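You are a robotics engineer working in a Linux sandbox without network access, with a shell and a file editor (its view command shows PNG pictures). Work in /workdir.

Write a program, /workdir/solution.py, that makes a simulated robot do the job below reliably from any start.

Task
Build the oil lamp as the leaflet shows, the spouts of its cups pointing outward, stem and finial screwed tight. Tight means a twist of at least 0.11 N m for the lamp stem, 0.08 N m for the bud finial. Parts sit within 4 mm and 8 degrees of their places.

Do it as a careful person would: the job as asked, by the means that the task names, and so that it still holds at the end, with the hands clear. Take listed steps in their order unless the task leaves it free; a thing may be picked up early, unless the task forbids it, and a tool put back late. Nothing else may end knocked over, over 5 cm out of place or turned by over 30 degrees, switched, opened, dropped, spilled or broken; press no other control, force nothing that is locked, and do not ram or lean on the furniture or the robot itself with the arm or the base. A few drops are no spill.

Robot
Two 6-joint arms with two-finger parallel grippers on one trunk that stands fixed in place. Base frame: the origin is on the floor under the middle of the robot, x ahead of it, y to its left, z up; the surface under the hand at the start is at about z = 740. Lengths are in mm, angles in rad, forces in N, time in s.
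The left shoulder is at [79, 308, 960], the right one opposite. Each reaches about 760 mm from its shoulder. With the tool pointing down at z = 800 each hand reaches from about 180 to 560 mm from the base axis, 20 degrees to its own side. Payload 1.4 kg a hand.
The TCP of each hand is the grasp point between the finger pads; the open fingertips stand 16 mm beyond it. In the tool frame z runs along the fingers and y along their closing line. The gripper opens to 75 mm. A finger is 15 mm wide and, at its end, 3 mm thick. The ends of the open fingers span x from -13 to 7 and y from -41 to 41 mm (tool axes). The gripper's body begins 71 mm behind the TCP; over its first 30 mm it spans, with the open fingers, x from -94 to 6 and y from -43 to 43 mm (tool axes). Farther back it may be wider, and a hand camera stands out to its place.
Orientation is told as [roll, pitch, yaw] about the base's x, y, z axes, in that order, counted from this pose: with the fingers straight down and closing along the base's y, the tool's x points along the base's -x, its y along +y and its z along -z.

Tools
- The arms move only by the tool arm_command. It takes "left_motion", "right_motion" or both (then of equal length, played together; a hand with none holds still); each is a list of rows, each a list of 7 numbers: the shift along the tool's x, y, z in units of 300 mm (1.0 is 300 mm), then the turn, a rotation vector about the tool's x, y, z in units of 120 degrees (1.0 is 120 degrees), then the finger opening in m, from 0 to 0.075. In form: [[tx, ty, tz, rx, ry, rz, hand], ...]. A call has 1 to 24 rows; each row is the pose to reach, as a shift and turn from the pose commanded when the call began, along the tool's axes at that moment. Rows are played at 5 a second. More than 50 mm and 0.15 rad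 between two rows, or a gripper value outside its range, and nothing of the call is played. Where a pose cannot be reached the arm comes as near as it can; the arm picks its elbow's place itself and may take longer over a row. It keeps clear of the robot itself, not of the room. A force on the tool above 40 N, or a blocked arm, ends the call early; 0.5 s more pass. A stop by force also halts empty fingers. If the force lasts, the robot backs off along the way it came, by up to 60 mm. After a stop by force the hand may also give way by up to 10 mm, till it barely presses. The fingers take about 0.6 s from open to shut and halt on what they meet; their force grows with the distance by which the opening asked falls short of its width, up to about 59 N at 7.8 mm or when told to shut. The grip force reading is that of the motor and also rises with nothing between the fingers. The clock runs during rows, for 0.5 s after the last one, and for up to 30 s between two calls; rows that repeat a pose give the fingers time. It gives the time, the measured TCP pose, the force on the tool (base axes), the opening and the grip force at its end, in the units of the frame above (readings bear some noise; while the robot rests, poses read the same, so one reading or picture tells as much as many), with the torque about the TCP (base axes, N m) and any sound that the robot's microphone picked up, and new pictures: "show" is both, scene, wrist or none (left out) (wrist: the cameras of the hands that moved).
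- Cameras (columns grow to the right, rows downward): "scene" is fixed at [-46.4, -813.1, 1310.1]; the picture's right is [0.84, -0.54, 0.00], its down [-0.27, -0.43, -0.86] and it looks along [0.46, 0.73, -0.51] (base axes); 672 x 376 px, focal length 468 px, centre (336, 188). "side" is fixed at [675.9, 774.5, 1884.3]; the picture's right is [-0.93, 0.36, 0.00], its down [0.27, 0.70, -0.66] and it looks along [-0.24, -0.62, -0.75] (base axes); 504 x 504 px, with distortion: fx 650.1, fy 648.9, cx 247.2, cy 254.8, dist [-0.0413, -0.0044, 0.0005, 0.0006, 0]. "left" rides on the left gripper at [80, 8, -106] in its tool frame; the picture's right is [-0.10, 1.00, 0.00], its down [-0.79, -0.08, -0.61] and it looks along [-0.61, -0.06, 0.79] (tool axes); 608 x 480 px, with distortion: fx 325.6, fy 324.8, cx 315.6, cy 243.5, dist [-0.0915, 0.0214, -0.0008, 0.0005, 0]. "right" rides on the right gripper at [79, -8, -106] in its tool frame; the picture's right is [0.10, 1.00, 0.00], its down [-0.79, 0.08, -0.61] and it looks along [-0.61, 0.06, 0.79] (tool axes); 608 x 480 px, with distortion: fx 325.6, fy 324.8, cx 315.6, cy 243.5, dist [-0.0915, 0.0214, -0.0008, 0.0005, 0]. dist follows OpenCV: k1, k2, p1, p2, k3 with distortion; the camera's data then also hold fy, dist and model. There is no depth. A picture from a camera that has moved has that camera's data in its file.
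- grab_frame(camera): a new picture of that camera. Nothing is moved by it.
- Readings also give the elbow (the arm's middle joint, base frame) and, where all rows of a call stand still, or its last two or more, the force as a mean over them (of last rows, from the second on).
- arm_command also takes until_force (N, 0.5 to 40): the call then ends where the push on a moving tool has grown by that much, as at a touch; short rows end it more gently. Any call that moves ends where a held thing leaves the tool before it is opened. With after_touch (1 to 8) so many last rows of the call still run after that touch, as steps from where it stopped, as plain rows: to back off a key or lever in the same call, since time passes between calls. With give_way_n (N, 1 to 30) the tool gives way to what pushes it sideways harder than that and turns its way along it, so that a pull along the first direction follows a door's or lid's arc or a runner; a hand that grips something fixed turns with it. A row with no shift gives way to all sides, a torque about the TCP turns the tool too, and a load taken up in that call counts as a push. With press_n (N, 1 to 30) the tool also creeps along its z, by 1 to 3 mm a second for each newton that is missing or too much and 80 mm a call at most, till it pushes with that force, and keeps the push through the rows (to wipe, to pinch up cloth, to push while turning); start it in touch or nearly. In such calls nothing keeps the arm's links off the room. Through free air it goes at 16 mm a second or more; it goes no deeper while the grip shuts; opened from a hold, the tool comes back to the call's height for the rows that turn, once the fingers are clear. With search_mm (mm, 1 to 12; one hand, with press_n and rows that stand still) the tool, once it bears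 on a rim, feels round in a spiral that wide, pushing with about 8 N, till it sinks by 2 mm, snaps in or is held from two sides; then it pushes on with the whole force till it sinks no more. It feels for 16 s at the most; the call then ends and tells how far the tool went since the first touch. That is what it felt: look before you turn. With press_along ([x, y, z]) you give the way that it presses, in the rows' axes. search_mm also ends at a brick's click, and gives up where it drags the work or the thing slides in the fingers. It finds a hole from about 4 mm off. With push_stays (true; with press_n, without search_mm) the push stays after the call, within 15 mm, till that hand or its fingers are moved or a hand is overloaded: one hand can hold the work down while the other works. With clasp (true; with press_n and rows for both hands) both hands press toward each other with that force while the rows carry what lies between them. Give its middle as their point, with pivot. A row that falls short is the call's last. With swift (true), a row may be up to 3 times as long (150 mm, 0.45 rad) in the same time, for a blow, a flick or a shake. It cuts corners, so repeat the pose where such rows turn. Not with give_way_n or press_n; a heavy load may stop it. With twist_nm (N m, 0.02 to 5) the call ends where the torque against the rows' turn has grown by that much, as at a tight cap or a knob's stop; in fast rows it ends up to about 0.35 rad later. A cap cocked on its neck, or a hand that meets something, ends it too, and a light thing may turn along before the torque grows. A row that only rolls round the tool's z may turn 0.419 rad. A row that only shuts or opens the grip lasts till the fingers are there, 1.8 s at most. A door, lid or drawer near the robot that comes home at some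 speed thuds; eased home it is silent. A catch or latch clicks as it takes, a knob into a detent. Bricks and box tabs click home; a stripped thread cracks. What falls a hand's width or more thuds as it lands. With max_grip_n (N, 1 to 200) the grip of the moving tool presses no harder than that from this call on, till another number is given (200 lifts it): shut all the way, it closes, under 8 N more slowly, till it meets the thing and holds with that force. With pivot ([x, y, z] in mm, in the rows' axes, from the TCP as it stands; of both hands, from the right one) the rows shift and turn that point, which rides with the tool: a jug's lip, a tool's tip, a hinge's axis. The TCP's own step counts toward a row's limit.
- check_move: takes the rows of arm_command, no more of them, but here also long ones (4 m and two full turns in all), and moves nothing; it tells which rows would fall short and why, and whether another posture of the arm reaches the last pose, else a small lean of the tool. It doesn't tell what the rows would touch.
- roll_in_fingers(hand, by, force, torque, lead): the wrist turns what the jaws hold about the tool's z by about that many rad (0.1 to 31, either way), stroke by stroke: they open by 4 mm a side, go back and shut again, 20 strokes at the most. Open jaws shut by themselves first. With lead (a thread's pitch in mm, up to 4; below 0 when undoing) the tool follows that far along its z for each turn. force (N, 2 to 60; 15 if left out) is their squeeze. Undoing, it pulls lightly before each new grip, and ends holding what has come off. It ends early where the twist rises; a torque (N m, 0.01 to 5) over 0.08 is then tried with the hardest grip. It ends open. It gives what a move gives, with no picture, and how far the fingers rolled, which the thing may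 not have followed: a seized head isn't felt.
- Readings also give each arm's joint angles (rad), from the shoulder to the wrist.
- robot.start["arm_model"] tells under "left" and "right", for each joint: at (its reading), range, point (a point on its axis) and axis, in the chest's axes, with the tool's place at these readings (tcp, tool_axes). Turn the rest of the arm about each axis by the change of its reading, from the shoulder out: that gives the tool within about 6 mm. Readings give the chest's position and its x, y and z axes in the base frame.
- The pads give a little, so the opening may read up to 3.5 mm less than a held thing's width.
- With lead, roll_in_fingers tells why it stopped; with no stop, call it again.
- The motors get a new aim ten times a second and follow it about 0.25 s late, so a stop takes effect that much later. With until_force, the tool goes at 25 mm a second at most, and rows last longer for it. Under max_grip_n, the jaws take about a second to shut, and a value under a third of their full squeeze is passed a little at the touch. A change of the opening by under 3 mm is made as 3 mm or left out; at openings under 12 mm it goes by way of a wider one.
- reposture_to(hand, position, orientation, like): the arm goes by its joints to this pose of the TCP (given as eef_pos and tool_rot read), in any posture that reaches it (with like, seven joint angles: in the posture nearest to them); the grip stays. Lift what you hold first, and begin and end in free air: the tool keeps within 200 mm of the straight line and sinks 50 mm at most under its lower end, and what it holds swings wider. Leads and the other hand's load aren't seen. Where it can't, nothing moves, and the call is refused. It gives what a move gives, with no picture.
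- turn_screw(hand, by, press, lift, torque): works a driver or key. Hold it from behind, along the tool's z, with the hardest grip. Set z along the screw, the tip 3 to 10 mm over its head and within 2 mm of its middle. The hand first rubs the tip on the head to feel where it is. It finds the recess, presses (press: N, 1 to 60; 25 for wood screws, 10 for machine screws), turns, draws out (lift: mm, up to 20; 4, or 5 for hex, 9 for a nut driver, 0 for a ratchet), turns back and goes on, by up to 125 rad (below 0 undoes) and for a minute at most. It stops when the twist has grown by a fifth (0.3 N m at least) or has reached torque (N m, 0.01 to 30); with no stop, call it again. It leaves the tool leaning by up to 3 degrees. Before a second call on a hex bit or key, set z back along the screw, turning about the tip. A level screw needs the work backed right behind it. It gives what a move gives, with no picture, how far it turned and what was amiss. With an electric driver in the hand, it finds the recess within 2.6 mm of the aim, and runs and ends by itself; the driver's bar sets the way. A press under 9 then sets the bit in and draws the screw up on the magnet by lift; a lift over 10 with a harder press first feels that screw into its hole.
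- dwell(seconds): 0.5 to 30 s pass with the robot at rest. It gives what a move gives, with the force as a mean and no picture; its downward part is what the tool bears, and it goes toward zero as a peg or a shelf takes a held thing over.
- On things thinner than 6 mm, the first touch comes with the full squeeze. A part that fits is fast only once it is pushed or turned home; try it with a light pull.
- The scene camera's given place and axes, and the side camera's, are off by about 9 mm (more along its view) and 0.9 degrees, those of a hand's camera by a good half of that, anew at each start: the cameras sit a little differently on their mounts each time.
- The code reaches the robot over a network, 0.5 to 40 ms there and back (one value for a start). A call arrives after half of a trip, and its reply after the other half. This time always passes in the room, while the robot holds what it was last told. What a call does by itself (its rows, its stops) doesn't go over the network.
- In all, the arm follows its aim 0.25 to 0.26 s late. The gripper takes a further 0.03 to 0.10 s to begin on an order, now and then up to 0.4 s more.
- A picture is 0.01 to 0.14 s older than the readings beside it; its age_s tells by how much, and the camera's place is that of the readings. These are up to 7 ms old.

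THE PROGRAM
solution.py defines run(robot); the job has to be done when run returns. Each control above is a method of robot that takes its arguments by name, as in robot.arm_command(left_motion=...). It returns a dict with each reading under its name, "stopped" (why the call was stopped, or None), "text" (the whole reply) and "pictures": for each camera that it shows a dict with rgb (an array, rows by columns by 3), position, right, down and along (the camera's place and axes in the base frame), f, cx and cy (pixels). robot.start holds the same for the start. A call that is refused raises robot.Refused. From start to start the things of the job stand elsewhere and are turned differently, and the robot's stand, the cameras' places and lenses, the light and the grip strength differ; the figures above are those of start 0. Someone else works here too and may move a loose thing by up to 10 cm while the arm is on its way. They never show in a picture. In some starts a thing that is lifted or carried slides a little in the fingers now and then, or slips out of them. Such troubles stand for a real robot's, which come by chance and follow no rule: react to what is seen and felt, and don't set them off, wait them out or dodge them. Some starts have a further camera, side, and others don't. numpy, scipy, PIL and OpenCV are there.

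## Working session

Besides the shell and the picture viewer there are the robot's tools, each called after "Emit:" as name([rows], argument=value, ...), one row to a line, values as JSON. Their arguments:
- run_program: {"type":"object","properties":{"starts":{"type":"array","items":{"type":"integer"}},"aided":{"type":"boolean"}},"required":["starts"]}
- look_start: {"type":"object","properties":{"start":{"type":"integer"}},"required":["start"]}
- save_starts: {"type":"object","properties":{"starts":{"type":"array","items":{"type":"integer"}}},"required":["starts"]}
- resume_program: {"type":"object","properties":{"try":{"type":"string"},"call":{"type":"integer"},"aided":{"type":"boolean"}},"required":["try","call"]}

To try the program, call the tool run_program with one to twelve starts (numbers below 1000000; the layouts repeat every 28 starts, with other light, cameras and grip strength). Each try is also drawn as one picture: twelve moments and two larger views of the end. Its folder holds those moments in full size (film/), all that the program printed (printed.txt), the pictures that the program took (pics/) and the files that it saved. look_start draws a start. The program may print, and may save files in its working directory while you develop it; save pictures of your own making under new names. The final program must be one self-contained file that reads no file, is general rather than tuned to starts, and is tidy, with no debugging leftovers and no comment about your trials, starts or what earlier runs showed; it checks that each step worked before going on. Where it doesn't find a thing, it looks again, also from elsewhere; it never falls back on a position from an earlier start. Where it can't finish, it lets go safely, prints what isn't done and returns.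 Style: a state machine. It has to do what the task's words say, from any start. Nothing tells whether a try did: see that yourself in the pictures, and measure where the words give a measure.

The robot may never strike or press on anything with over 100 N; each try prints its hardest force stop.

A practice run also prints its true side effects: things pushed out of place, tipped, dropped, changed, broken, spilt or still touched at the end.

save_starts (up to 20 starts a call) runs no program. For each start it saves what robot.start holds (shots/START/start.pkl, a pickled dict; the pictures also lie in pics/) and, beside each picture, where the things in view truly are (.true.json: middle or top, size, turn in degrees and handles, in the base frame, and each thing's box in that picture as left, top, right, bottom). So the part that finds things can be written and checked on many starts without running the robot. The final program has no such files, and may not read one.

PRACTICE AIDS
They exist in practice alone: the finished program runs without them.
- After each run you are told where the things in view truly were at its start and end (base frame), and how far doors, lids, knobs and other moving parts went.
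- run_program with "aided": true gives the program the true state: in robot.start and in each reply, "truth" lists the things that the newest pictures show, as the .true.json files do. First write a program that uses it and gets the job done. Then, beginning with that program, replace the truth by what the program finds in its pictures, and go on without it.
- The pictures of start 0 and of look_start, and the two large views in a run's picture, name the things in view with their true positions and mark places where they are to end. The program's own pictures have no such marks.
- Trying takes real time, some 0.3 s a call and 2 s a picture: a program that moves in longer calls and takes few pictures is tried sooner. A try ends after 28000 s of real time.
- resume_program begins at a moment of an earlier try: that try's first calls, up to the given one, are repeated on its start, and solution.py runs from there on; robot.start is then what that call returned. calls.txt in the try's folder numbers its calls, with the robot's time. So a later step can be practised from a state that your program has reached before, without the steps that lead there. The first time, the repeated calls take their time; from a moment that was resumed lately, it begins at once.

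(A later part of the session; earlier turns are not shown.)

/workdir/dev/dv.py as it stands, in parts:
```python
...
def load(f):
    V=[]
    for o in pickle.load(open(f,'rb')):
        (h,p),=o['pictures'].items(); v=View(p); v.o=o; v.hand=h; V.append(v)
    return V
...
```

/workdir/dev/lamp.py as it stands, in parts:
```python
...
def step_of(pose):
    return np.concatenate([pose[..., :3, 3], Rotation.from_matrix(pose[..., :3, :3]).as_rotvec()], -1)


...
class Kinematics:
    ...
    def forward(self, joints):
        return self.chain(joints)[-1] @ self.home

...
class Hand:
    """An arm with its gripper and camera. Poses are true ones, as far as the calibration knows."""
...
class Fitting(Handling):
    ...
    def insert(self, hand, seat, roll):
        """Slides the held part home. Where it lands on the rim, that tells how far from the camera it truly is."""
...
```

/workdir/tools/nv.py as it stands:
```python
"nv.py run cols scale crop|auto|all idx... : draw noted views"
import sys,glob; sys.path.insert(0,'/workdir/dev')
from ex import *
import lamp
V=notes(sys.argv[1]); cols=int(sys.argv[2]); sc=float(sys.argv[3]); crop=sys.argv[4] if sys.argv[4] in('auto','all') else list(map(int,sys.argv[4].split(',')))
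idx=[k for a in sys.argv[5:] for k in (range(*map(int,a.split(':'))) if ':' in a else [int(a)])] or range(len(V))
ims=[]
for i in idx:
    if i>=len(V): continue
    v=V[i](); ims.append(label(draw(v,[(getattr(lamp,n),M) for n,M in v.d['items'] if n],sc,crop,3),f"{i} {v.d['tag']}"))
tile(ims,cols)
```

View /workdir/tmp/a.png

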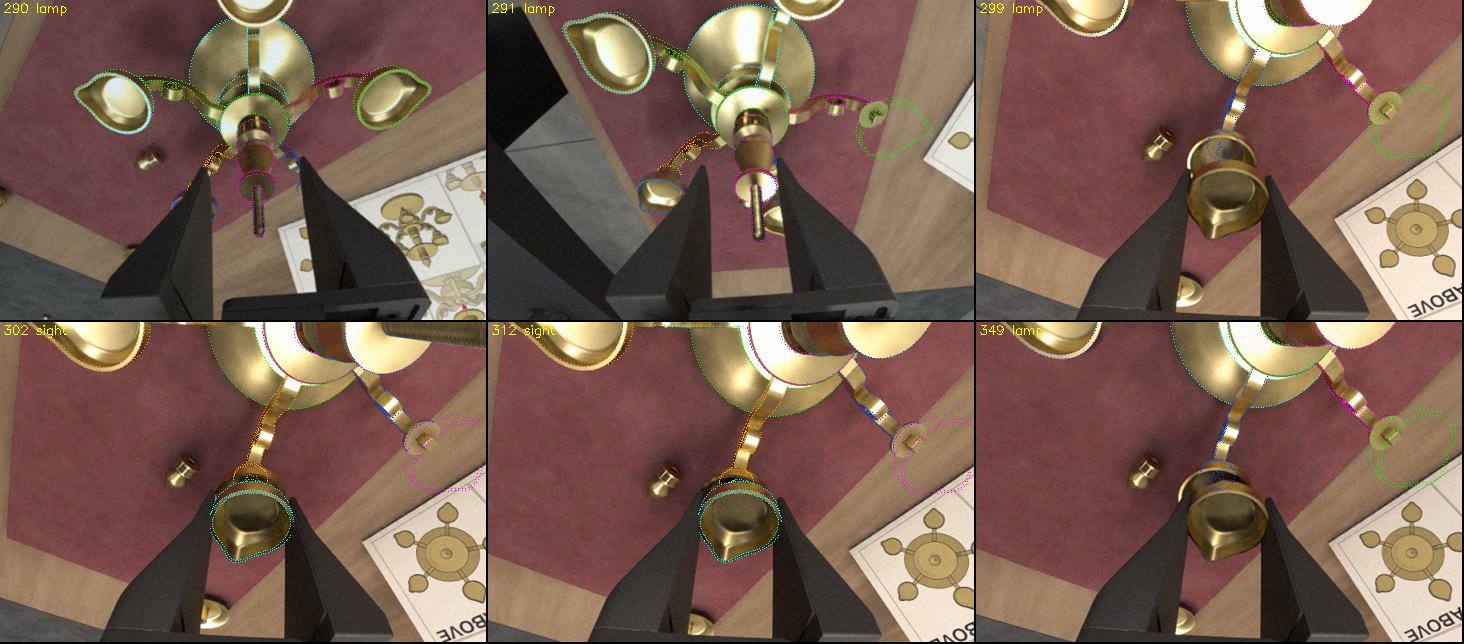

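```bash
cd /workdir && grep -h "swept\|turned\|stroke stem" runs/04[2-7]*/out.txt | grep -A2 "stroke stem" | grep -B1 -A1 "swept" | grep -v "^--" | cut -d' ' -f2- | paste - - - | cut -c1-190 | head -40; n=$(grep -n "seat finial" runs/047_start158/out.txt | head -1 | cut -d: -f1); tail -n +$n runs/047_start158/out.txt | grep -v "tap\|moving" | cut -c1-150 | head -70
```

```text
stroke stem left 3.02 0.75 1.00	swept [0.29, 0.52, -0.19] [7.7, -2.7, -1.8]	turned 0.00 [-119.29  -17.04   -0.  ] -1.01 [-112.66  -14.89    0.62]
stroke stem left 3.00 0.76 1.00	swept [-0.03, -0.14, 0.59] [-5.7, 3.6, -2.3]	turned -42.00 [-9.01  1.22  0.  ] -32.73 [-8.67  1.85  0.79]
stroke stem right 3.25 8.21 1.00	swept [0.23, -0.05, 0.53] [1.4, 3.7, -1.7]	turned -60.00 [ 4.07 -7.11 -0.  ] -51.89 [-3.92 -5.26 -1.18]
stroke stem left 3.30 0.41 1.00	swept [-0.01, -0.04, 0.57] [-5.5, 2.4, -1.4]	turned -60.00 [-4.87  8.62 -0.  ] -54.81 [-7.16  5.86  2.79]
stroke stem left 3.30 0.37 1.00	swept [-0.02, -0.04, 0.61] [3.9, -3.9, 0.5]	turned -42.00 [-0.97  1.86 -0.  ] -35.97 [1.66 1.89 1.33]
stroke stem left 3.30 0.64 1.00	swept [0.04, 0.05, 0.6] [0.2, 0.0, 1.9]	turned -114.00 [  5.45 -13.98  -0.  ] -102.27 [  3.96 -18.39   0.59]
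stroke stem left 3.30 0.37 1.00	swept [0.06, -0.02, 0.63] [4.3, -1.9, 3.9]	turned -114.00 [2.88 4.18 0.  ] -103.69 [-3.59  0.51  0.51]
stroke stem right 3.30 0.10 1.00	swept [0.21, 0.54, -0.16] [6.9, -0.2, -0.2]	turned 0.00 [-118.8   -27.69    0.  ] -0.92 [-105.3   -20.85    1.2 ]
stroke stem left 3.00 0.39 1.00	swept [-0.3, 0.65, 0.23] [7.1, -0.7, 1.0]	turned 0.00 [-118.54   57.62    0.  ] 0.11 [-106.76   45.64    1.27]
stroke stem right 3.00 0.22 1.00	swept [0.03, 0.32, -0.05] [8.3, -3.3, -2.5]	turned 0.00 [-117.23   48.69    0.  ] 1.41 [-100.42   42.87    1.98]
stroke stem left 3.04 0.51 1.00	swept [-0.02, -0.13, 0.4] [4.3, -1.1, -1.5]	turned -78.00 [ 0.04  1.7  -0.  ] -67.19 [ 2.9  -4.67  1.45]
stroke stem right 3.00 0.48 1.00	swept [0.15, 0.0, 0.54] [-4.3, -0.3, -2.0]	turned -60.00 [-1.82  4.43 -0.  ] -55.32 [-4.25  2.67  1.44]
stroke stem left 3.04 1.00 1.00	swept [-0.25, -0.28, 0.5] [-5.9, 4.8, -3.1]	turned -42.00 [11.05  0.44 -0.  ] -36.52 [16.75  2.58  0.45]
stroke stem left 3.00 0.47 1.00	swept [-0.08, -0.07, 0.62] [5.0, -2.0, 1.3]	turned -186.00 [-1.07 -2.69 -0.  ] -167.41 [4.87 6.76 3.17]
stroke stem left 3.02 0.26 1.00	swept [-0.3, 0.65, 0.2] [7.8, 1.0, 1.8]	turned 0.00 [-109.82   25.51   -0.  ] -0.47 [-93.14  18.06   2.24]
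stroke stem right 3.00 0.54 1.00	swept [0.48, 0.4, -0.18] [6.5, -3.6, 1.0]	turned 0.00 [-117.28   58.73   -0.  ] -2.28 [-101.09   57.37    1.74]
stroke stem left 3.00 0.65 1.00	swept [-0.33, 0.55, 0.25] [7.2, -0.5, 0.9]	turned 0.00 [-108.49   47.64    0.  ] 0.66 [-94.37  35.32   2.03]
stroke stem right 3.01 0.45 1.00	swept [-0.4, 0.67, 0.26] [6.4, 0.1, 2.3]	turned 0.00 [-108.4    47.84    0.  ] 0.38 [-92.59  37.04   1.62]
stroke stem right 3.00 0.59 1.00	swept [0.04, 0.05, 0.43] [2.9, 4.3, 1.9]	turned -114.00 [ 4.75 -3.44 -0.  ] -104.24 [ 1.5  -1.35  0.39]
stroke stem left 3.36 7.86 1.00	swept [0.09, -0.08, 0.61] [5.9, -5.2, 2.0]	turned -60.00 [-0.77 -2.62  0.  ] -71.88 [0.26 0.05 0.64]
stroke stem left 3.31 0.86 1.00	swept [0.07, 0.02, 0.55] [-5.9, 2.9, -1.2]	turned -96.00 [-0.   -4.22 -0.  ] -73.94 [-4.71 -1.41  1.72]
stroke stem right 3.00 0.48 1.00	swept [0.18, 0.05, 0.57] [-5.8, -4.8, -2.2]	turned -114.00 [ 6.94  7.98 -0.  ] -104.69 [ 0.57 10.76 -1.59]
stroke stem right 3.01 0.62 1.00	swept [0.03, 0.15, 0.56] [-5.0, -5.4, -1.8]	turned -60.00 [ 1.47  4.76 -0.  ] -51.02 [-2.06  2.87  0.83]
stroke stem left 3.00 0.21 1.00	swept [0.01, -0.19, 0.61] [2.7, -2.2, 0.7]	turned -150.00 [ 1.96  3.1  -0.  ] -130.96 [-5.61  7.53  1.88]
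stroke stem left inf 0.41 1.00	swept [0.17, 0.47, -0.17] [6.1, -0.8, -3.5]	turned 0.00 [-119.31  -25.36    0.  ] -0.76 [-112.17  -20.31    1.2 ]
stroke stem left 3.00 0.35 1.00	swept [-0.21, -0.12, 0.57] [2.3, -1.8, 0.1]	turned -42.00 [ 4.36 -3.49 -0.  ] -23.82 [6.48 1.87 1.57]
stroke stem right 3.00 0.94 1.00	swept [0.12, 0.15, 0.54] [-3.3, -4.8, -1.3]	turned -60.00 [-0.25 -1.38 -0.  ] -54.29 [-0.09 -1.92  1.4 ]
142s seat finial right 0 0.06 -30.00 16.43
142s held#326 0.63 0.63 122 [ 0.08 -0.09 0.05][ 0.23 0.47 -0.12]
142s lamp#327 0.56 976 [ 1.49 -1.43 0.1 ][ 0.01 -0.01 0.3 ]
142s sight#328 0.56 0.61 [ 0.8 -1.47 18.48][ 0.21 -0.03 -29.65] [0.1, 0.5, -0.3]
142s   miss [ 0.76 -1.19] 0.00 9.90
143s sight#329 0.57 0.61 [-0.26 -0.25 18.61][ 0.66  0.27 -29.82] [-0.4, 0.0, -1.3]
143s   miss [-0.12  0.04] 0.00 10.01
143s sight#330 0.57 0.58 [-0.09 -0.36 5.15][ 0.2  0.32 -29.78] [4.5, 4.3, 2.2]
143s lamp#331 0.58 1068 [-0.22 0.74 0.01][0.18 0.06 0.09]
143s fitted#332 finial 0 0.55 103 [0.19 0.05 5.56][-0.03 -0.2 -0.08]
143s STATE choose
143s STATE tighten
143s stroke finial left 4.05 15.89 0.97
144s lamp#333 0.51 1150 [-1.04 -0.13 -1.03][0.25 0.23 0.41]
144s at grasp [6.21 7.04 7.63][-1.59 0.59 0.44] [3.5, -3.3, 1.1]
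144s grip 20.50
145s lamp#334 0.43 1295 [ 3.4 -0.06 -0.58][-0.22 -0.71 -0.21]
145s fitted#335 finial 0 0.14 158 [0.1 0.11 5.84][-0.2 -0.17 0.07]
145s screwed 5.84 [ 3.4 -0.06 -0.58][-0.22 -0.71 -0.21] [-0.03, -0.02, 0.05] [-4.5, 3.5, -2.3]
145s grip 0.00
tighten: the fingers missed the finial
145s STATE recover
147s lamp#336 0.44 1703 [-0.98 0.37 -0.95][0.32 0.22 0.55]
148s lamp#337 0.44 1690 [ 0.17 0.36 -0.33][-0.02 -0.02 0.19]
148s fitted#338 cup 4 0.61 166 [ 0.79 -0.29 0.07][-0.54 1.19 -0.2 ]
148s spout [  0.   -41.47 -46.84 -52.32]
148s fitted#339 cup 2 0.56 40 [0.01 0.09 0.05][-0.21 0.35 -0.15]
148s spout [ 0.   -0.3  -2.9  -7.78]
149s fitted#340 cup 3 0.53 111 [ 0.29 0.28 -0.16][-0.07 0.39 -0.12]
149s spout [  0.   -10.4  -17.16  -9.6 ]
149s fitted#341 cup 0 0.61 158 [-0.04 -0.04 0.31][ 0.53 0.51 -0.6 ]
149s spout [  0.   -57.15 -50.49 -52.39]
149s fitted#342 cup 1 0.58 125 [ 0.34 -0.51 -0.78][0.64 0.95 0.47]
149s spout [  0.   -26.71 -30.88 -23.86]
149s fitted#343 finial 0 0.04 67 [0.07 0.07 4.92][0.01 0.21 0. ]
149s fitted#344 finial 0 0.13 74 [-1.17 -2.95 -1.42][ 2.05 -0.81 0.48]
149s unseated#345 0.06 [ 0.69 -4.45 -5.53][ 4.25 4.81 -0.25]
recover: the finial does not sit in its place
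149s STATE recover
151s lamp#346 0.47 1649 [-0.51 0.76 0.55][-0.09 0.36 -0.08]
152s lamp#347 0.47 1589 [-0.32 -0.66 -0.29][ 0.12 -0.17 0.32]
153s fitted#348 cup 4 0.59 161 [ 0.62 -0.12 -0.17][-0.38 1.1 -0.14]
153s spout [  0.   -40.17 -33.79 -46.37]
153s fitted#349 cup 2 0.48 41 [-0.02 -0.9  0.08][ 0.77 0.51 -0.05]
153s spout [ 0.   -5.68 -3.74 -9.94]
153s fitted#350 cup 3 0.54 95 [-0.01 0.27 -0.58][-0.13 0.9  0.5 ]
153s spout [  0.   -15.72 -15.03  -5.2 ]
153s fitted#351 cup 0 0.62 173 [ 0.11 -0.03 0.52][ 0.64 0.35 -0.72]
153s spout [  0.   -58.04 -56.39 -53.11]
153s fitted#352 cup 1 0.59 122 [ 0.46 -0.63 -0.75][0.52 0.97 0.28]
153s spout [  0.   -25.65 -29.85 -19.  ]
153s fitted#353 dish 0 0.36 168 [-0.1 -0.1 -0.31][0.41 0.71 0.1 ]
153s fitted#354 dish 0 0.36 167 [-0.57 0.1 -0.48][0.47 0.8 0.28]
153s STATE choose
153s STATE search
154s explored#355 left 423.68 1293.93 0 [0, 0, 0, 0, 0, 1]
154s explored#356 left 152.41 1056.08 0 [0, 0, 0, 0, 0, 1]
154s explored#357 left 108.34 892.05 0 [0, 0, 0, 0, 0, 1]
154s explored#358 left 82.43 714.11 0 [0, 0, 0, 0, 0, 1]
155s explored#359 left 65.83 847.31 13 [0, 0, 0, 0, 0, 1]
155s explored#360 left 287.01 579.61 5 [0, 0, 0, 0, 0, 1]
155s explored#361 left 133.07 367.77 0 [0, 0, 0, 0, 0, 1]
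155s explored#362 right 37.40 182.99 0 [0, 0, 0, 0, 0, 1]
155s part#363 finial 0.35 [307.52 144.64 762.48] 90.53 31.07 204.11
155s explored#364 right 34.82 171.76 6 [0, 0, 0, 0, 0, 1]
156s explored#365 right 40.50 119.62 5 [0, 0, 0, 0, 0, 1]
156s explored#366 right 15.88 90.53 5 [0, 0, 0, 0, 0, 1]
156s explored#367 right 9.85 77.30 5 [0, 0, 0, 0, 0, 1]
156s explored#368 right 7.95 74.70 3 [0, 0, 0, 0, 0, 1]
156s explored#369 left 7.74 61.07 1 [0, 0, 0, 0, 0, 1]
```

```bash
cd /workdir && python tools/nv.py 047_start158 3 0.8 0,0,608,400 331 333 334 336 337 346; n=$(grep -n "stroke finial" runs/047_start158/out.txt | head -1 | cut -d: -f1); sed -n "$n,+10p" runs/047_start158/out.txt | cut -c1-150; python - <<'E'
import pickle,numpy as np
np.set_printoptions(precision=3,suppress=True,linewidth=200)
f=open('/workdir/runs/047_start158/moves.pkl','rb'); M=[]
while True:
    try: M.append(pickle.load(f))
    except EOFError: break
k=max(i for i,m in enumerate(M) if m[5]=='finial')
for n,path,aims,j,hold,p in M[k+1:k+9]: print(n,len(aims),'goal',path[-1],'aim-goal',((aims[-1]-path[-1])*1000).round(),'got-goal',((j-path[-1])*1000).round())
E
```

```text
143s stroke finial left 4.05 15.89 0.97
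144s lamp#333 0.51 1150 [-1.04 -0.13 -1.03][0.25 0.23 0.41]
144s at grasp [6.21 7.04 7.63][-1.59 0.59 0.44] [3.5, -3.3, 1.1]
144s grip 20.50
145s lamp#334 0.43 1295 [ 3.4 -0.06 -0.58][-0.22 -0.71 -0.21]
145s fitted#335 finial 0 0.14 158 [0.1 0.11 5.84][-0.2 -0.17 0.07]
145s screwed 5.84 [ 3.4 -0.06 -0.58][-0.22 -0.71 -0.21] [-0.03, -0.02, 0.05] [-4.5, 3.5, -2.3]
145s grip 0.00
tighten: the fingers missed the finial
145s STATE recover
145s     moving [-0.09 -0.19 0.15][ 0.06 -0.21 0.27]
right 6 goal [ 0.802  0.535  1.059  1.286  1.454 -0.088] aim-goal [ -5. -26. -18.  13.  -8. -11.] got-goal [ 0. -7. 10. -7. -2. -2.]
right 21 goal [-1.016  0.127  1.619  1.426  1.504 -0.009] aim-goal [ -5. -23.  11.   9.  11.  10.] got-goal [-5. -3.  0.  3.  8. -4.]
left 19 goal [0.771 0.475 1.123 1.471 1.814 1.131] aim-goal [  2.  26. -39.   8.   9.   9.] got-goal [ 14.  -6.  37. -11.  -2.  -2.]
left 3 goal [0.753 0.458 1.245 1.357 1.812 1.12 ] aim-goal [-10.  -8.   4.   8.   9.  -3.] got-goal [ 4. -2. 45. -7. -0. -0.]
left 3 goal [0.745 0.454 1.29  1.313 1.81  1.11 ] aim-goal [-11.  -0. -39.  11.   3.  -3.] got-goal [ 1.  2.  2. -2.  2. -0.]
left 4 goal [0.739 0.456 1.322 1.277 1.809 1.104] aim-goal [-12.  -1.   0.  11.  -9.  -3.] got-goal [ 4. -2. 34.  0.  1.  4.]
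left 30 goal [ 0.709  0.509  1.244  1.437  1.275 -1.786] aim-goal [-12.  26. -39.  31.  -5.  -3.] got-goal [ 2. -3. 24.  2.  2.  5.]
left 30 goal [0.742 0.454 1.318 1.283 1.81  1.107] aim-goal [  6.  26. -39.  31.   9.  13.] got-goal [ 6. -8. 26. -6. -4. -5.]
```

View /workdir/tmp/a.png

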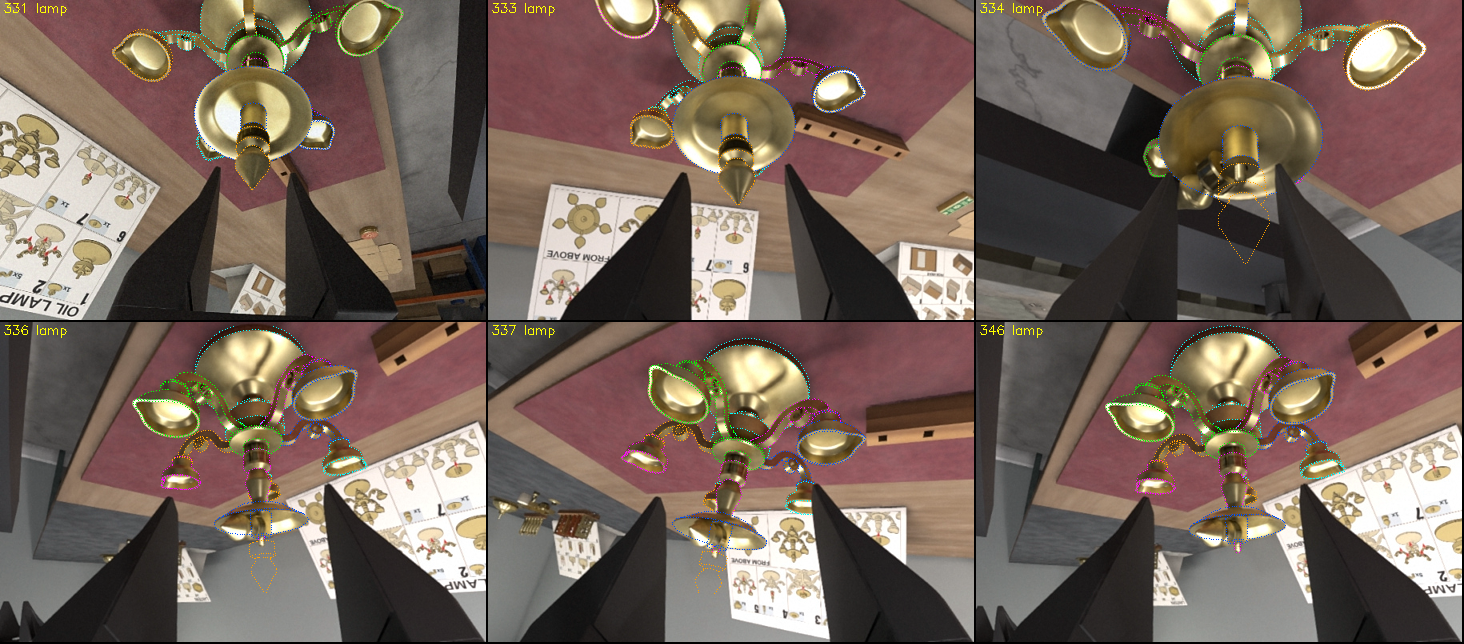

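```bash
cd /workdir && cat > tmp/lag.py <<'E'
import pickle,numpy as np,sys,glob
np.set_printoptions(precision=0,suppress=True,linewidth=220)
for d in sorted(glob.glob('/workdir/runs/'+sys.argv[1]+'*')):
    f=open(d+'/moves.pkl','rb'); M=[]
    while True:
        try: M.append(pickle.load(f))
        except EOFError: break
    for name in('left','right'):
        m=[x for x in M if x[0]==name and x[5] is None and len(x[2])>1]
        if len(m)<12: continue
        e=np.array([(x[3]-x[2][-1])*1000 for x in m]); g=np.array([(x[3]-x[1][-1])*1000 for x in m])
        if len(sys.argv)>2:
            print(name); print(e[:,int(sys.argv[2])].astype(int))
        else:
            print(d[14:],name[0],len(m),'j3 got-aim by sixth',np.array([np.median(p) for p in np.array_split(e[:,2],6)]),'j2',np.array([np.median(p) for p in np.array_split(e[:,1],6)]),'|got-goal| p90',np.percentile(abs(g),90,axis=0))
E
python tmp/lag.py 047_start158 2; python tmp/lag.py 04[67]
```

```text
left
[ 13  10 -12  -2  15 -10 -11  21 -13  23 -12 -12  -8  -1  -7 -10  11 -10  -7  -8   0  18 -16 -12  -6 -12  12  22 -13 -13 -13  -7  20  -2  -6  -5  16  -8  -5  -9 -14  13   1  31  32  39  12   1  -5  -4  -3  24  -6 -18
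 -14 -13 -11 -12 -15  -9 -15  -6 -14 -12 -18  -6 -11 -12 -32  14 -10  11   6  25   8  24  45   7  16  34   8  23  10  37  32  25  32  26  25  69   0  -2  19   4  60 -14  75  40  40  33  62  65  74   5   6  42  28  13
  52  33  90   6  17  15  13  15  -4 -38  -9  -7 -16  17 -12  15  -8 -11 -13 -14  16  -1  19  -8 -13  12 -18  20 -14 -17   6  -7 -14 -12  -7 -12 -12  16]
right
[ 17  11 -10   9 -11  22  26 -23 -10 -12  19  43 -19 -18 -12 -11 -23  14 -12  -8  -9  -7  -6 -11 -13 -14  16  -4  -6  -5  13  -7 -17  -7  -8  13 -14  -4 -11 -12  11 -14  -1 -12 -17  22  35  13   8  -1  11  11  14  19
  21  18 -12 -11 -10  -9  17  13  12  -7  15  22  21  18  -4  -8  -4 -11  28 -11 -13  15  -1 -16   6  16 -12 -12  -6 -13  16   2  24 -11  20  19   0  14  22  -9 -11 -13  19  21]
046_start116 l 152 j3 got-aim by sixth [-4. -8. -8. -7. 13. 11.] j2 [-16. -17. -10. -10. -20. -22.] |got-goal| p90 [ 8. 11. 13. 11. 13. 12.]
046_start116 r 62 j3 got-aim by sixth [16. -4. 11.  4. 24.  1.] j2 [-20. -14. -14.  -9. -10. -10.] |got-goal| p90 [ 7. 11. 14. 14.  9. 11.]
046_start120 l 145 j3 got-aim by sixth [-8. -4. -9. -8.  9.  8.] j2 [-13. -19.  14.  -4. -19. -18.] |got-goal| p90 [ 5.  9. 13. 11.  7. 11.]
046_start120 r 48 j3 got-aim by sixth [-1. -6. -3. 17. 12.  9.] j2 [  1. -12. -18. -24. -10. -25.] |got-goal| p90 [ 8.  9. 15. 12.  6. 11.]
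046_start121 l 84 j3 got-aim by sixth [  1.  -4.  -4.  -1.  -8. -16.] j2 [-10. -21. -15. -18. -14.  30.] |got-goal| p90 [ 7. 12. 13. 12.  5. 13.]
046_start121 r 103 j3 got-aim by sixth [ 14. -10. -12. -21. -15. -15.] j2 [-13.  -4.  -4.   1.   1.   0.] |got-goal| p90 [ 8. 15. 22. 17. 15. 17.]
046_start122 l 49 j3 got-aim by sixth [ -8. -11. -15.  -2.  -5. -13.] j2 [ 15. -14. -15. -12. -17.   5.] |got-goal| p90 [ 6. 13. 15. 12.  4. 10.]
046_start122 r 147 j3 got-aim by sixth [ -3.  -6. -12.  -8.  11.  12.] j2 [-16. -13.  26. -14. -19. -17.] |got-goal| p90 [ 6. 10. 11. 10.  8. 12.]
046_start123 l 105 j3 got-aim by sixth [26. 41. 19. 12. 19. -1.] j2 [-20. -31. -22. -18.   8. -13.] |got-goal| p90 [ 8. 16. 37. 20.  9. 12.]
046_start123 r 117 j3 got-aim by sixth [ -9.  -0.  -7.  -6. -13. -13.] j2 [-15. -20.  -9.  -7.  29.  26.] |got-goal| p90 [ 5. 10. 10. 10.  9. 14.]
046_start125 l 55 j3 got-aim by sixth [ 16.  -6. -11.  -5.  -4. -12.] j2 [ -7. -16. -15. -22. -15.  -7.] |got-goal| p90 [ 5.  9.  9.  9.  4. 11.]
046_start125 r 144 j3 got-aim by sixth [  6.  -2. -10.  13.  16.  15.] j2 [-14. -17.  21. -20. -22. -20.] |got-goal| p90 [ 7. 10. 10. 10.  8. 10.]
046_start126 l 56 j3 got-aim by sixth [-14. -10.  -8.  -9.  -2.  -6.] j2 [  2. -12. -16. -20. -11. -20.] |got-goal| p90 [ 7.  9. 13. 11.  9. 10.]
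046_start126 r 133 j3 got-aim by sixth [ -0. -13. -12.  -7.   8.  16.] j2 [-16.  -8.  19. -10. -18. -20.] |got-goal| p90 [ 6. 12. 14. 11.  7. 17.]
047_start142 l 88 j3 got-aim by sixth [-4. -8. -5. -2. 38. 36.] j2 [-14. -14. -13. -17. -26. -24.] |got-goal| p90 [ 8. 17. 25. 16. 11.  9.]
047_start142 r 89 j3 got-aim by sixth [13. -7. -5. -6.  2. -9.] j2 [-16.  26. -19. -10. -15. -17.] |got-goal| p90 [ 7. 11. 12. 11. 10. 12.]
047_start143 l 45 j3 got-aim by sixth [-7. -7.  7. -8. -9.  8.] j2 [ 14. -18. -24. -21. -19. -12.] |got-goal| p90 [10. 11. 12. 12.  5. 11.]
047_start143 r 25 j3 got-aim by sixth [ 7. -1.  0.  3. 13. -5.] j2 [-18.  19. -17.  -8. -20.  -0.] |got-goal| p90 [ 8.  9. 14. 15.  9. 10.]
047_start146 l 161 j3 got-aim by sixth [  9.  -2. -15. -12.  -8. -12.] j2 [-14. -20.  10. -10.   9.  16.] |got-goal| p90 [ 8.  9. 11. 10. 10. 15.]
047_start146 r 39 j3 got-aim by sixth [-2. -8. -2. 28.  6.  4.] j2 [-12.  16. -25. -34. -23. -22.] |got-goal| p90 [10. 12. 15. 15.  7. 10.]
047_start157 l 76 j3 got-aim by sixth [  9. -10. -15.  -6.  -1.  10.] j2 [ 12. -20. -17. -18. -12. -16.] |got-goal| p90 [ 6. 11. 11. 11.  5.  9.]
047_start157 r 157 j3 got-aim by sixth [-3.  5. -4. -6.  9. 16.] j2 [-13. -17. -15. -16. -17. -21.] |got-goal| p90 [ 6.  9. 13. 10. 10. 10.]
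047_start158 l 146 j3 got-aim by sixth [ -8.  -4. -11.  25.  16. -10.] j2 [-13. -16.  20.  -8.  -4.  -6.] |got-goal| p90 [ 9. 15. 30. 28.  8. 17.]
047_start158 r 98 j3 got-aim by sixth [-11.  -7.  -3.  13.  -5.   9.] j2 [-13. -13. -20. -18.  -9. -12.] |got-goal| p90 [ 6. 12. 10. 10.  8.  9.]
047_start162 l 171 j3 got-aim by sixth [ -0.  -4.  -5.  -8.  -5. -12.] j2 [-17. -21. -18.  17. -12.  18.] |got-goal| p90 [ 5.  9. 10.  9.  7. 13.]
047_start162 r 35 j3 got-aim by sixth [  4.  20.   6. -10. -17. -15.] j2 [-15. -21. -22. -12. -17. -19.] |got-goal| p90 [ 7. 12. 13. 16.  9. 11.]
047_start163 l 142 j3 got-aim by sixth [ 15.  32.  23.  -3. -10.  -2.] j2 [-14. -17.  -7.   2.  16.   2.] |got-goal| p90 [ 9. 21. 29. 32.  8. 12.]
047_start163 r 21 j3 got-aim by sixth [ -4.   6.  20.  -6. -20.  -4.] j2 [-17.  12.   8. -17. -16.   8.] |got-goal| p90 [ 8. 17. 18. 14.  9. 12.]
047_start164 l 43 j3 got-aim by sixth [-9. -6. -4. -3. -8. -5.] j2 [ 13. -15. -19. -21. -12. -16.] |got-goal| p90 [ 6. 10. 16. 12.  7. 10.]
047_start164 r 170 j3 got-aim by sixth [ -3.  -5. -11.  -7. -10.  -2.] j2 [-17.  16.  19. -16. -12.   6.] |got-goal| p90 [ 7. 13. 14. 14. 11.  9.]
```

```bash
cd /workdir && cat > tmp/lag2.py <<'E'
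import sys,glob; sys.path.insert(0,'/workdir/dev')
from ex import *
np.set_printoptions(precision=0,suppress=True,linewidth=220)
d=glob.glob('/workdir/runs/'+sys.argv[1]+'*')[0]; name=sys.argv[2]
class R: start=pickle.load(open(f'/workdir/shots/{int(d.split("start")[1])%28}/start.pkl','rb'))
h=Hand(R,name); K=h.kinematics
f=open(d+'/moves.pkl','rb'); M=[]
while True:
    try: M.append(pickle.load(f))
    except EOFError: break
m=[x for x in M if x[0]==name]
for i,(n,path,aims,j,hold,p) in list(enumerate(m))[int(sys.argv[3]):int(sys.argv[4])]:
    A,G=K.forward(aims[-1]),K.forward(j)
    print(i,p,len(aims),hold,G[:3,3],'d',G[:3,3]-A[:3,3],step_of(G@inv(A))[3:]*1000,'dq',(j-aims[-1])*1000,'q',(j*100))
E
python tmp/lag2.py 047_start158 left 84 150 | sed 's/\. / /g; s/\.]/]/g; s/  */ /g'
```

```text
84 stem 6 2 [335 282 816] d [ -7 3 -10] [11 31 10] dq [ -4 27 15 -12 9 6] q [ 6 39 205 72 157 1]
85 stem 11 2 [353 25 924] d [-0 2 -2] [ 1 -5 -6] dq [ -1 -11 26 -19 4 -7] q [ 70 71 108 136 154 38]
86 stem 5 1 [354 26 911] d [ 1 -2 7] [-21 -7 -2] dq [ -2 -13 -9 3 -12 -4] q [ 70 72 113 131 155 38]
87 stem 5 1 [356 27 891] d [-1 -1 -9] [23 18 2] dq [ 5 35 -19 13 6 7] q [ 70 73 119 124 155 38]
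88 stem 2 1 [355 27 891] d [ -0 1 -12] [32 14 -0] dq [ 5 37 -10 4 15 5] q [ 70 73 119 124 155 38]
89 None 6 2 [354 28 936] d [ -3 1 -12] [24 19 -0] dq [ 4 17 24 -12 6 4] q [ 70 71 104 140 154 38]
90 None 11 2 [353 25 934] d [-3 -2 -7] [ 9 21 -16] dq [ 7 23 -6 6 -5 -9] q [ 64 53 134 131 156 161]
91 None 3 2 [354 23 909] d [-0 -2 8] [ -8 -8 -11] dq [ 4 -9 -19 16 -2 -7] q [ 64 55 140 123 155 162]
92 None 3 1 [353 23 900] d [ 1 -0 9] [ -5 -15 -4] dq [ 1 -15 -15 16 5 -3] q [ 64 55 144 119 155 162]
93 None 4 1 [353 22 891] d [ 3 -1 9] [ -6 -19 -2] dq [ -0 -17 -13 11 7 -1] q [ 64 56 147 115 155 162]
94 None 31 1 [360 22 891] d [ 2 2 -2] [ 4 8 21] dq [ -8 13 -11 7 -3 13] q [ 83 62 136 114 154 -115]
95 None 31 1 [353 22 891] d [-2 0 -8] [ 25 13 -22] dq [ 7 27 -12 11 13 -14] q [ 64 56 146 116 155 161]
96 None 31 1 [360 22 890] d [ 3 4 -4] [14 7 33] dq [-11 19 -16 11 4 22] q [ 83 63 135 115 155 -113]
97 None 31 1 [354 23 890] d [-2 0 -8] [ 25 10 -23] dq [ 7 26 -10 8 14 -15] q [ 64 56 146 115 155 161]
98 None 31 1 [360 22 890] d [ 2 3 -4] [17 8 22] dq [ -7 20 -16 14 6 15] q [ 84 63 135 115 155 -114]
99 None 31 1 [353 22 890] d [-2 0 -8] [ 24 11 -18] dq [ 8 24 -7 6 13 -10] q [ 64 56 146 115 155 162]
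100 None 31 1 [360 22 889] d [ 3 4 -4] [20 5 32] dq [ -8 20 -15 12 10 23] q [ 84 63 135 115 156 -113]
101 None 31 1 [353 22 888] d [-2 -0 -8] [ 24 15 -20] dq [ 8 29 -12 10 11 -12] q [ 64 57 146 115 155 161]
102 None 31 1 [360 22 887] d [ 3 4 -4] [19 7 32] dq [ -9 23 -18 14 8 23] q [ 84 63 135 115 155 -113]
103 None 31 1 [353 22 888] d [-2 1 -8] [ 21 15 -20] dq [ 6 25 -6 6 8 -14] q [ 64 57 147 114 155 161]
104 None 31 1 [360 22 887] d [ 2 4 -4] [15 7 31] dq [ -9 18 -11 8 5 21] q [ 84 63 136 114 155 -113]
105 None 31 1 [354 21 888] d [-1 0 -8] [ 24 11 -20] dq [ 7 27 -13 9 13 -12] q [ 64 57 146 115 155 161]
106 None 3 2 [360 23 888] d [ 1 3 -5] [ 19 8 126] dq [-10 33 -33 16 10 116] q [ 82 65 133 115 155 -94]
107 None 6 2 [358 25 930] d [ -1 2 -13] [23 21 -2] dq [-2 25 14 -8 0 -4] q [ 82 63 119 130 156 -89]
108 None 22 0 [ 189 508 1002] d [ 1 5 -1] [ 10 9 -22] dq [ 5 13 -10 -6 14 -16] q [-101 7 166 142 155 -13]
109 None 22 2 [315 289 819] d [-2 6 -0] [11 -2 4] dq [-15 -8 11 -3 12 -11] q [ 15 15 234 69 147 -175]
110 None 4 2 [314 285 789] d [1 6 1] [ 9 -9 -7] dq [-18 -9 7 -2 12 -25] q [ 16 23 239 55 147 -175]
111 None 4 1 [320 278 780] d [-4 6 -3] [ 9 -4 -13] dq [-12 -6 26 -19 11 -25] q [ 19 30 235 55 147 -172]
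112 None 3 1 [326 277 775] d [1 6 2] [ 7 -10 -14] dq [-15 -11 9 -2 10 -29] q [ 19 33 235 51 147 -172]
113 None 6 2 [327 282 815] d [ -9 4 -10] [ 14 29 -10] dq [ -2 21 25 -13 10 -12] q [ 17 20 229 69 147 -175]
114 None 10 1 [315 61 940] d [ -7 3 -15] [ 16 23 -34] dq [ 2 6 46 -24 -17 -27] q [ 75 10 189 74 155 -10]
115 None 7 1 [295 76 925] d [-5 4 -7] [ 34 12 -24] dq [ 5 8 8 17 5 -27] q [ 64 -16 229 41 148 60]
116 None 15 2 [305 266 813] d [-4 -0 0] [ -6 1 -25] dq [ -0 -15 16 -9 -5 -27] q [ 14 18 232 67 183 137]
117 None 15 2 [334 276 817] d [-9 3 -2] [16 11 -7] dq [ 3 -15 35 -7 15 -4] q [ 11 37 207 70 155 -23]
118 None 3 2 [327 277 794] d [-1 3 1] [ 18 -4 -17] dq [ 4 -7 8 -3 18 -13] q [ 11 39 216 57 155 -23]
119 None 3 1 [335 278 787] d [-6 4 -1] [ 17 6 -25] dq [ 0 -12 24 -3 15 -26] q [ 10 41 216 53 155 -23]
120 None 4 1 [333 276 777] d [-0 6 2] [ 14 -9 -15] dq [ -8 -12 10 -5 14 -24] q [ 11 44 217 50 155 -23]
121 cup 5 2 [333 276 808] d [-10 6 -12] [16 34 -3] dq [ -8 25 30 -20 11 -11] q [ 11 35 214 62 155 -23]
122 cup 20 1 [499 279 806] d [-11 4 -5] [ -1 21 -12] dq [ -9 -13 46 -13 -0 -21] q [ -4 78 144 95 161 171]
123 cup 8 2 [500 277 777] d [0 0 6] [ 17 -12 -10] dq [ 6 -21 11 -2 17 -3] q [ -4 84 146 86 159 167]
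124 None 6 2 [497 275 813] d [-10 4 -21] [ 9 41 -5] dq [ -7 28 37 -25 10 -12] q [ -4 77 143 97 159 167]
125 None 15 2 [342 26 930] d [-4 2 -0] [ 3 -6 -4] dq [ 5 -22 33 -14 5 1] q [ 65 50 141 125 154 147]
126 None 4 2 [345 28 904] d [-7 -2 4] [-14 -1 -10] dq [ 10 -26 26 -8 -11 -0] q [ 65 52 147 117 156 146]
127 None 4 1 [351 24 900] d [-9 -1 3] [-10 1 -26] dq [ 11 -28 32 -9 -9 -15] q [ 65 53 147 113 156 146]
128 None 5 1 [345 29 883] d [-6 -0 4] [ -3 -12 -24] dq [ 12 -28 26 -9 5 -12] q [ 65 54 152 110 156 146]
129 None 28 1 [354 36 885] d [ -3 9 -10] [29 10 78] dq [ -9 11 26 -11 12 69] q [ 81 64 136 117 154 -92]
130 None 6 2 [347 43 922] d [ -6 7 -19] [33 28 -4] dq [ 0 6 70 -32 2 -4] q [ 81 59 129 129 155 -92]
131 None 17 2 [487 312 803] d [-2 6 1] [ 16 -6 -10] dq [ -9 -5 1 15 13 -28] q [ -22 73 162 73 82 -140]
132 None 4 2 [492 297 778] d [-3 2 -5] [ -2 7 -13] dq [ -7 13 -3 14 -5 -26] q [ -18 73 176 43 84 -108]
133 None 4 1 [497 292 770] d [-8 6 -3] [21 13 -7] dq [ -9 -9 19 18 18 -28] q [ -18 76 174 39 82 -107]
134 None 4 1 [502 286 767] d [-2 7 2] [ 26 -8 -12] dq [ -9 -14 4 22 18 -36] q [ -16 77 174 37 83 -105]
135 cup 5 2 [502 285 797] d [-13 4 -23] [13 43 -1] dq [ -8 34 30 -11 16 -19] q [ -16 70 172 45 82 -105]
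136 cup 24 2 [306 -53 891] d [-12 1 0] [-11 15 -11] dq [ 20 -30 43 -14 -18 10] q [ 117 63 142 105 184 -143]
137 cup 5 1 [316 -55 884] d [-12 -1 2] [-14 16 -12] dq [ 18 -29 30 -6 -20 8] q [ 114 63 145 99 184 -143]
138 cup 8 1 [316 -57 870] d [-8 -1 7] [-14 -27 -16] dq [ 25 -41 48 -29 20 8] q [ 115 65 148 94 185 -143]
139 cup 5 1 [312 -54 884] d [ -7 7 -21] [40 15 -7] dq [ 9 16 57 -30 3 1] q [ 115 62 147 98 185 -143]
140 cup 4 1 [315 -51 881] d [-10 4 -2] [ -3 -2 -15] dq [ 18 -35 67 -35 1 3] q [ 114 63 146 100 183 -143]
141 cup 7 1 [320 -55 870] d [-5 2 8] [ -1 -26 -16] dq [ 16 -40 44 -16 23 -1] q [ 114 66 148 94 187 -143]
142 cup 5 1 [318 -51 885] d [ -7 6 -21] [ 40 14 -14] dq [ 11 17 55 -31 3 -3] q [ 115 62 147 98 187 -143]
143 cup 3 1 [317 -51 881] d [-9 3 -2] [ 0 -9 -12] dq [ 17 -30 62 -33 8 5] q [ 114 64 145 99 185 -143]
144 cup 6 1 [322 -56 870] d [-5 4 8] [ 11 -31 -10] dq [ 18 -34 37 -4 34 5] q [ 115 66 148 93 187 -143]
145 cup 5 1 [319 -53 885] d [ -8 7 -21] [44 14 -9] dq [ 11 19 54 -26 6 2] q [ 115 63 146 98 188 -143]
146 cup 3 1 [316 -51 879] d [-9 3 -3] [ 8 -5 -28] dq [ 19 -28 62 -31 7 -9] q [ 114 64 145 99 185 -143]
147 cup 6 1 [320 -55 869] d [-5 0 9] [ -5 -39 -12] dq [ 22 -39 41 -21 34 9] q [ 114 67 146 95 186 -143]
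148 cup 5 1 [317 -51 883] d [ -8 8 -22] [43 14 -8] dq [ 11 17 61 -31 5 3] q [ 115 64 145 100 186 -143]
149 cup 3 1 [316 -51 879] d [-9 4 -2] [ 1 -6 -12] dq [ 18 -32 61 -30 6 6] q [ 114 65 145 100 185 -143]
```

```bash
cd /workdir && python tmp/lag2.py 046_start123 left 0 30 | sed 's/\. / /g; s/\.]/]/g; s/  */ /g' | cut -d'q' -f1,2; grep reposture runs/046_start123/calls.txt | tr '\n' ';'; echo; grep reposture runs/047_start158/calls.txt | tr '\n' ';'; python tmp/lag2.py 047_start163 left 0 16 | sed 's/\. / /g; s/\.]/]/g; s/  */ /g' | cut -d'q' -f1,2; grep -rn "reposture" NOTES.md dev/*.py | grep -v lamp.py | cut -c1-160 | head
```

```text
0 None 8 0 [ 188 515 1000] d [-2 1 -8] [ -9 21 -32] dq [ 6 13 19 -13 12 -26] 
1 None 23 1 [398 -34 911] d [-7 3 5] [ 1 12 -16] dq [ 2 -25 24 12 -10 -12] 
2 None 14 1 [401 -5 900] d [-2 2 -9] [ 8 32 16] dq [ -5 23 -9 14 -13 17] 
3 None 17 1 [339 29 913] d [-0 1 -4] [ 27 7 -12] dq [ 5 20 -16 20 9 -15] 
4 None 10 1 [403 -30 909] d [-5 -2 4] [-14 -12 -25] dq [ 6 -26 30 -22 -7 -17] 
5 None 24 1 [420 -23 913] d [1 1 5] [-22 -1 22] dq [ -7 -18 12 -10 -12 17] 
6 None 6 1 [381 35 929] d [-6 -2 -6] [ 7 32 1] dq [10 12 -9 25 -9 19] 
7 None 14 1 [368 24 932] d [-2 1 2] [ 4 -19 -18] dq [ 8 -18 19 -13 11 -15] 
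8 None 13 1 [405 172 880] d [-2 0 -5] [ 20 18 -15] dq [ 6 17 -10 17 11 -14] 
9 None 6 1 [490 267 877] d [-1 -4 2] [-15 -18 11] dq [ 6 -21 30 -28 -8 21] 
10 None 12 1 [509 -3 884] d [-1 -3 6] [-25 -7 7] dq [ 2 -25 27 -22 -11 14] 
11 None 24 0 [ 192 507 1003] d [ 2 5 -1] [ 11 3 -18] dq [ 3 12 -11 -9 9 -15] 
12 None 23 2 [483 65 802] d [-7 -1 7] [ 3 -5 -0] dq [ 10 -35 36 -5 8 8] 
13 None 4 2 [495 63 780] d [-12 1 2] [ 11 14 -10] dq [ 10 -32 50 0 3 -0] 
14 None 4 1 [498 61 770] d [-11 0 1] [ 2 7 -28] dq [ 8 -33 55 -13 -8 -18] 
15 None 5 1 [502 58 763] d [-8 1 4] [ -1 7 -19] dq [ 4 -32 43 -4 -9 -12] 
16 stem 5 2 [498 60 790] d [-18 5 -30] [ 28 57 -14] dq [ 6 29 57 -22 -5 -7] 
17 stem 20 1 [332 235 787] d [-6 -2 -0] [-10 18 -38] dq [ 4 -11 14 -0 -22 -32] 
18 stem 8 2 [330 238 763] d [-8 4 8] [ 20 12 -20] dq [ 5 -45 16 41 12 -19] 
19 None 6 2 [321 224 801] d [-7 3 -9] [ -4 18 -14] dq [ -8 10 32 -33 -15 -21] 
20 None 25 2 [422 -41 870] d [-5 2 5] [ -5 -16 -2] dq [ 7 -68 112 -59 8 5] 
21 None 4 2 [427 -46 849] d [-8 -1 9] [ -1 -14 -12] dq [ 15 -61 82 -31 10 4] 
22 None 5 1 [425 -41 833] d [-10 2 4] [ 13 -3 -23] dq [ 17 -55 93 -30 12 -5] 
23 None 4 1 [425 -41 827] d [-9 -1 6] [ 5 -9 -25] dq [ 17 -53 79 -29 10 -7] 
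24 None 12 1 [325 14 827] d [10 -2 -3] [ -1 -35 -42] dq [ -6 10 3 -35 29 -48] 
25 None 6 2 [317 16 863] d [ -6 6 -16] [ 27 15 -10] dq [ 4 14 46 -29 3 -7] 
26 None 23 2 [413 120 844] d [-11 3 1] [ 15 8 -30] dq [ 11 -29 49 -7 10 -18] 
27 None 3 2 [416 119 822] d [-5 0 5] [ 6 -12 -20] dq [ 11 -34 36 -11 11 -9] 
28 None 3 1 [418 118 814] d [-5 -0 6] [ 4 -14 -15] dq [ 10 -36 38 -13 9 -5] 
29 None 4 1 [419 118 804] d [-3 -2 6] [ 2 -17 -10] dq [ 10 -32 27 -10 9 1] 
1 0.8 s reposture_to;3 3.5 s reposture_to;79 133.3 s reposture_to;842 1232.3 s reposture_to;1054 1605.8 s reposture_to;1355 2047.5 s reposture_to;1477 2346.2 s reposture_to;
1 0.8 s reposture_to;3 3.5 s reposture_to;385 559.6 s reposture_to;397 580.3 s reposture_to;879 1226.9 s reposture_to;929 1303.0 s reposture_to;0 None 8 0 [ 189 516 1000] d [-2 -0 -0] [ 12 2 -42] dq [ 5 -13 14 -10 8 -37] 
1 None 20 1 [449 59 912] d [-7 0 6] [ -2 8 -14] dq [ 5 -24 18 11 -8 -7] 
2 None 5 1 [379 108 919] d [-3 3 -7] [15 29 -1] dq [-7 15 -3 20 -7 -4] 
3 None 14 1 [453 55 911] d [-1 -1 4] [ 5 -19 -25] dq [ 6 -14 5 -6 8 -21] 
4 None 3 1 [474 43 914] d [3 1 6] [-21 -16 -4] dq [ -8 -21 15 -18 -12 -12] 
5 None 27 1 [458 54 911] d [ -1 3 -10] [ 9 29 21] dq [ -5 27 -10 12 -7 18] 
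6 None 3 1 [481 41 915] d [ 1 -2 4] [ -6 -24 2] dq [ 6 -22 26 -27 10 8] 
7 None 6 1 [406 104 938] d [-2 1 -8] [10 34 10] dq [ 0 22 -14 27 -4 17] 
8 None 21 1 [367 -97 886] d [3 4 4] [ 1 -27 -7] dq [ -5 -21 22 -18 13 -20] 
9 None 13 1 [472 98 888] d [-2 -3 9] [-16 -6 5] dq [ 5 -22 -0 11 -6 13] 
10 None 19 0 [ 180 521 1001] d [ 2 7 -3] [ 18 4 -18] dq [ 2 13 -4 -23 12 -17] 
11 None 20 1 [436 95 940] d [-15 1 -5] [-0 15 -4] dq [ 15 -41 78 -24 -6 12] 
12 None 16 1 [361 -99 881] d [-4 4 4] [ 1 -18 -21] dq [ 3 -30 35 -17 5 -23] 
13 None 26 0 [183 521 998] d [ 7 6 -6] [ 8 -5 1] dq [ 11 25 -1 -33 -0 12] 
14 None 12 1 [506 465 881] d [-7 -5 -4] [-12 15 -5] dq [ 4 -14 33 -1 -6 2] 
15 None 7 1 [393 285 880] d [-3 4 -9] [ 20 28 -20] dq [ -5 26 0 1 6 -31] 
dev/mock.py:95:    def reposture_to(s,hand,position,orientation,like=None):
dev/mock2.py:95:    def reposture_to(s,hand,position,orientation,like=None):
```

```bash
cd /workdir && n=$(grep -n "left the tool" runs/047_start143/out.txt | head -1 | cut -d: -f1); tail -n +$((n-6)) runs/047_start143/out.txt | grep -v "tap\|moving" | cut -c1-130 | head -24; python tools/nv.py 047_start143 3 0.8 0,0,608,400 85 92 97 101 106 113
```

```text
46s plan arm [503.7  347.   781.01] left True 0.00 0.20 0.00 0.18 0
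46s STATE pick
46s examine#82 arm 0.51 [-0.46 -1.78 -0.16][-0.99 0.77 -0.71]
46s refind#83 arm 0.49 234 [-0.16 -0.73 -0.15][-0.08 -0.05 -0.09]
46s at grasp [ 0.31 0.42 -0.03][ 0.  -0.07 0.04] [-0.8, 0.0, 1.1]
46s grip 7.40
pick: stopped in row 6 (left hand): the held thing left the tool; the commanded pose is now the measured one
46s STATE recover
the arm has fallen
46s lamp#84 0.55 654 [ 0.42 0.53 -1.3 ][-0.24 0.05 0.31]
47s lamp#85 0.56 666 [0.68 0.19 0.49][-0.12 0.13 0.26]
47s fitted#86 arm 4 0.53 171 [ 0.2 -0.03 -0.07][ 0.22 1.22 -0.01]
47s fitted#87 arm 0 0.53 148 [ 0.08 -0.12 0.01][-0.33 1.6 -0.08]
47s STATE choose
47s STATE search
47s rack#88 0.03 [-2.05 1.49 -1.67][-0.21 -0.47 -0.59]
47s rack#89 0.02 [-6.34 4.49 -5.64][ 0.33 -1.09 2.7 ]
47s rack#90 0.15 [1.18 2.89 1.11][-0.27 -0.51 -6.7 ]
49s retilt#91 cup 0.41 0.36 [489.9  338.45 757.96] 63.79 63.22
49s part#92 cup 0.41 [498.03 340.96 762.41] 62.31 29.84 428.23
50s retilt#93 cup 0.41 0.46 [495.48 338.89 758.02] 89.62 76.66
50s part#94 cup 0.41 [497.96 341.06 762.15] 62.31 28.82 428.23
51s retilt#95 cup 0.40 0.45 [495.95 338.84 758.67] 89.38 76.48
51s part#96 cup 0.45 [495.95 338.84 758.67] 89.38 -12.37 428.23
```

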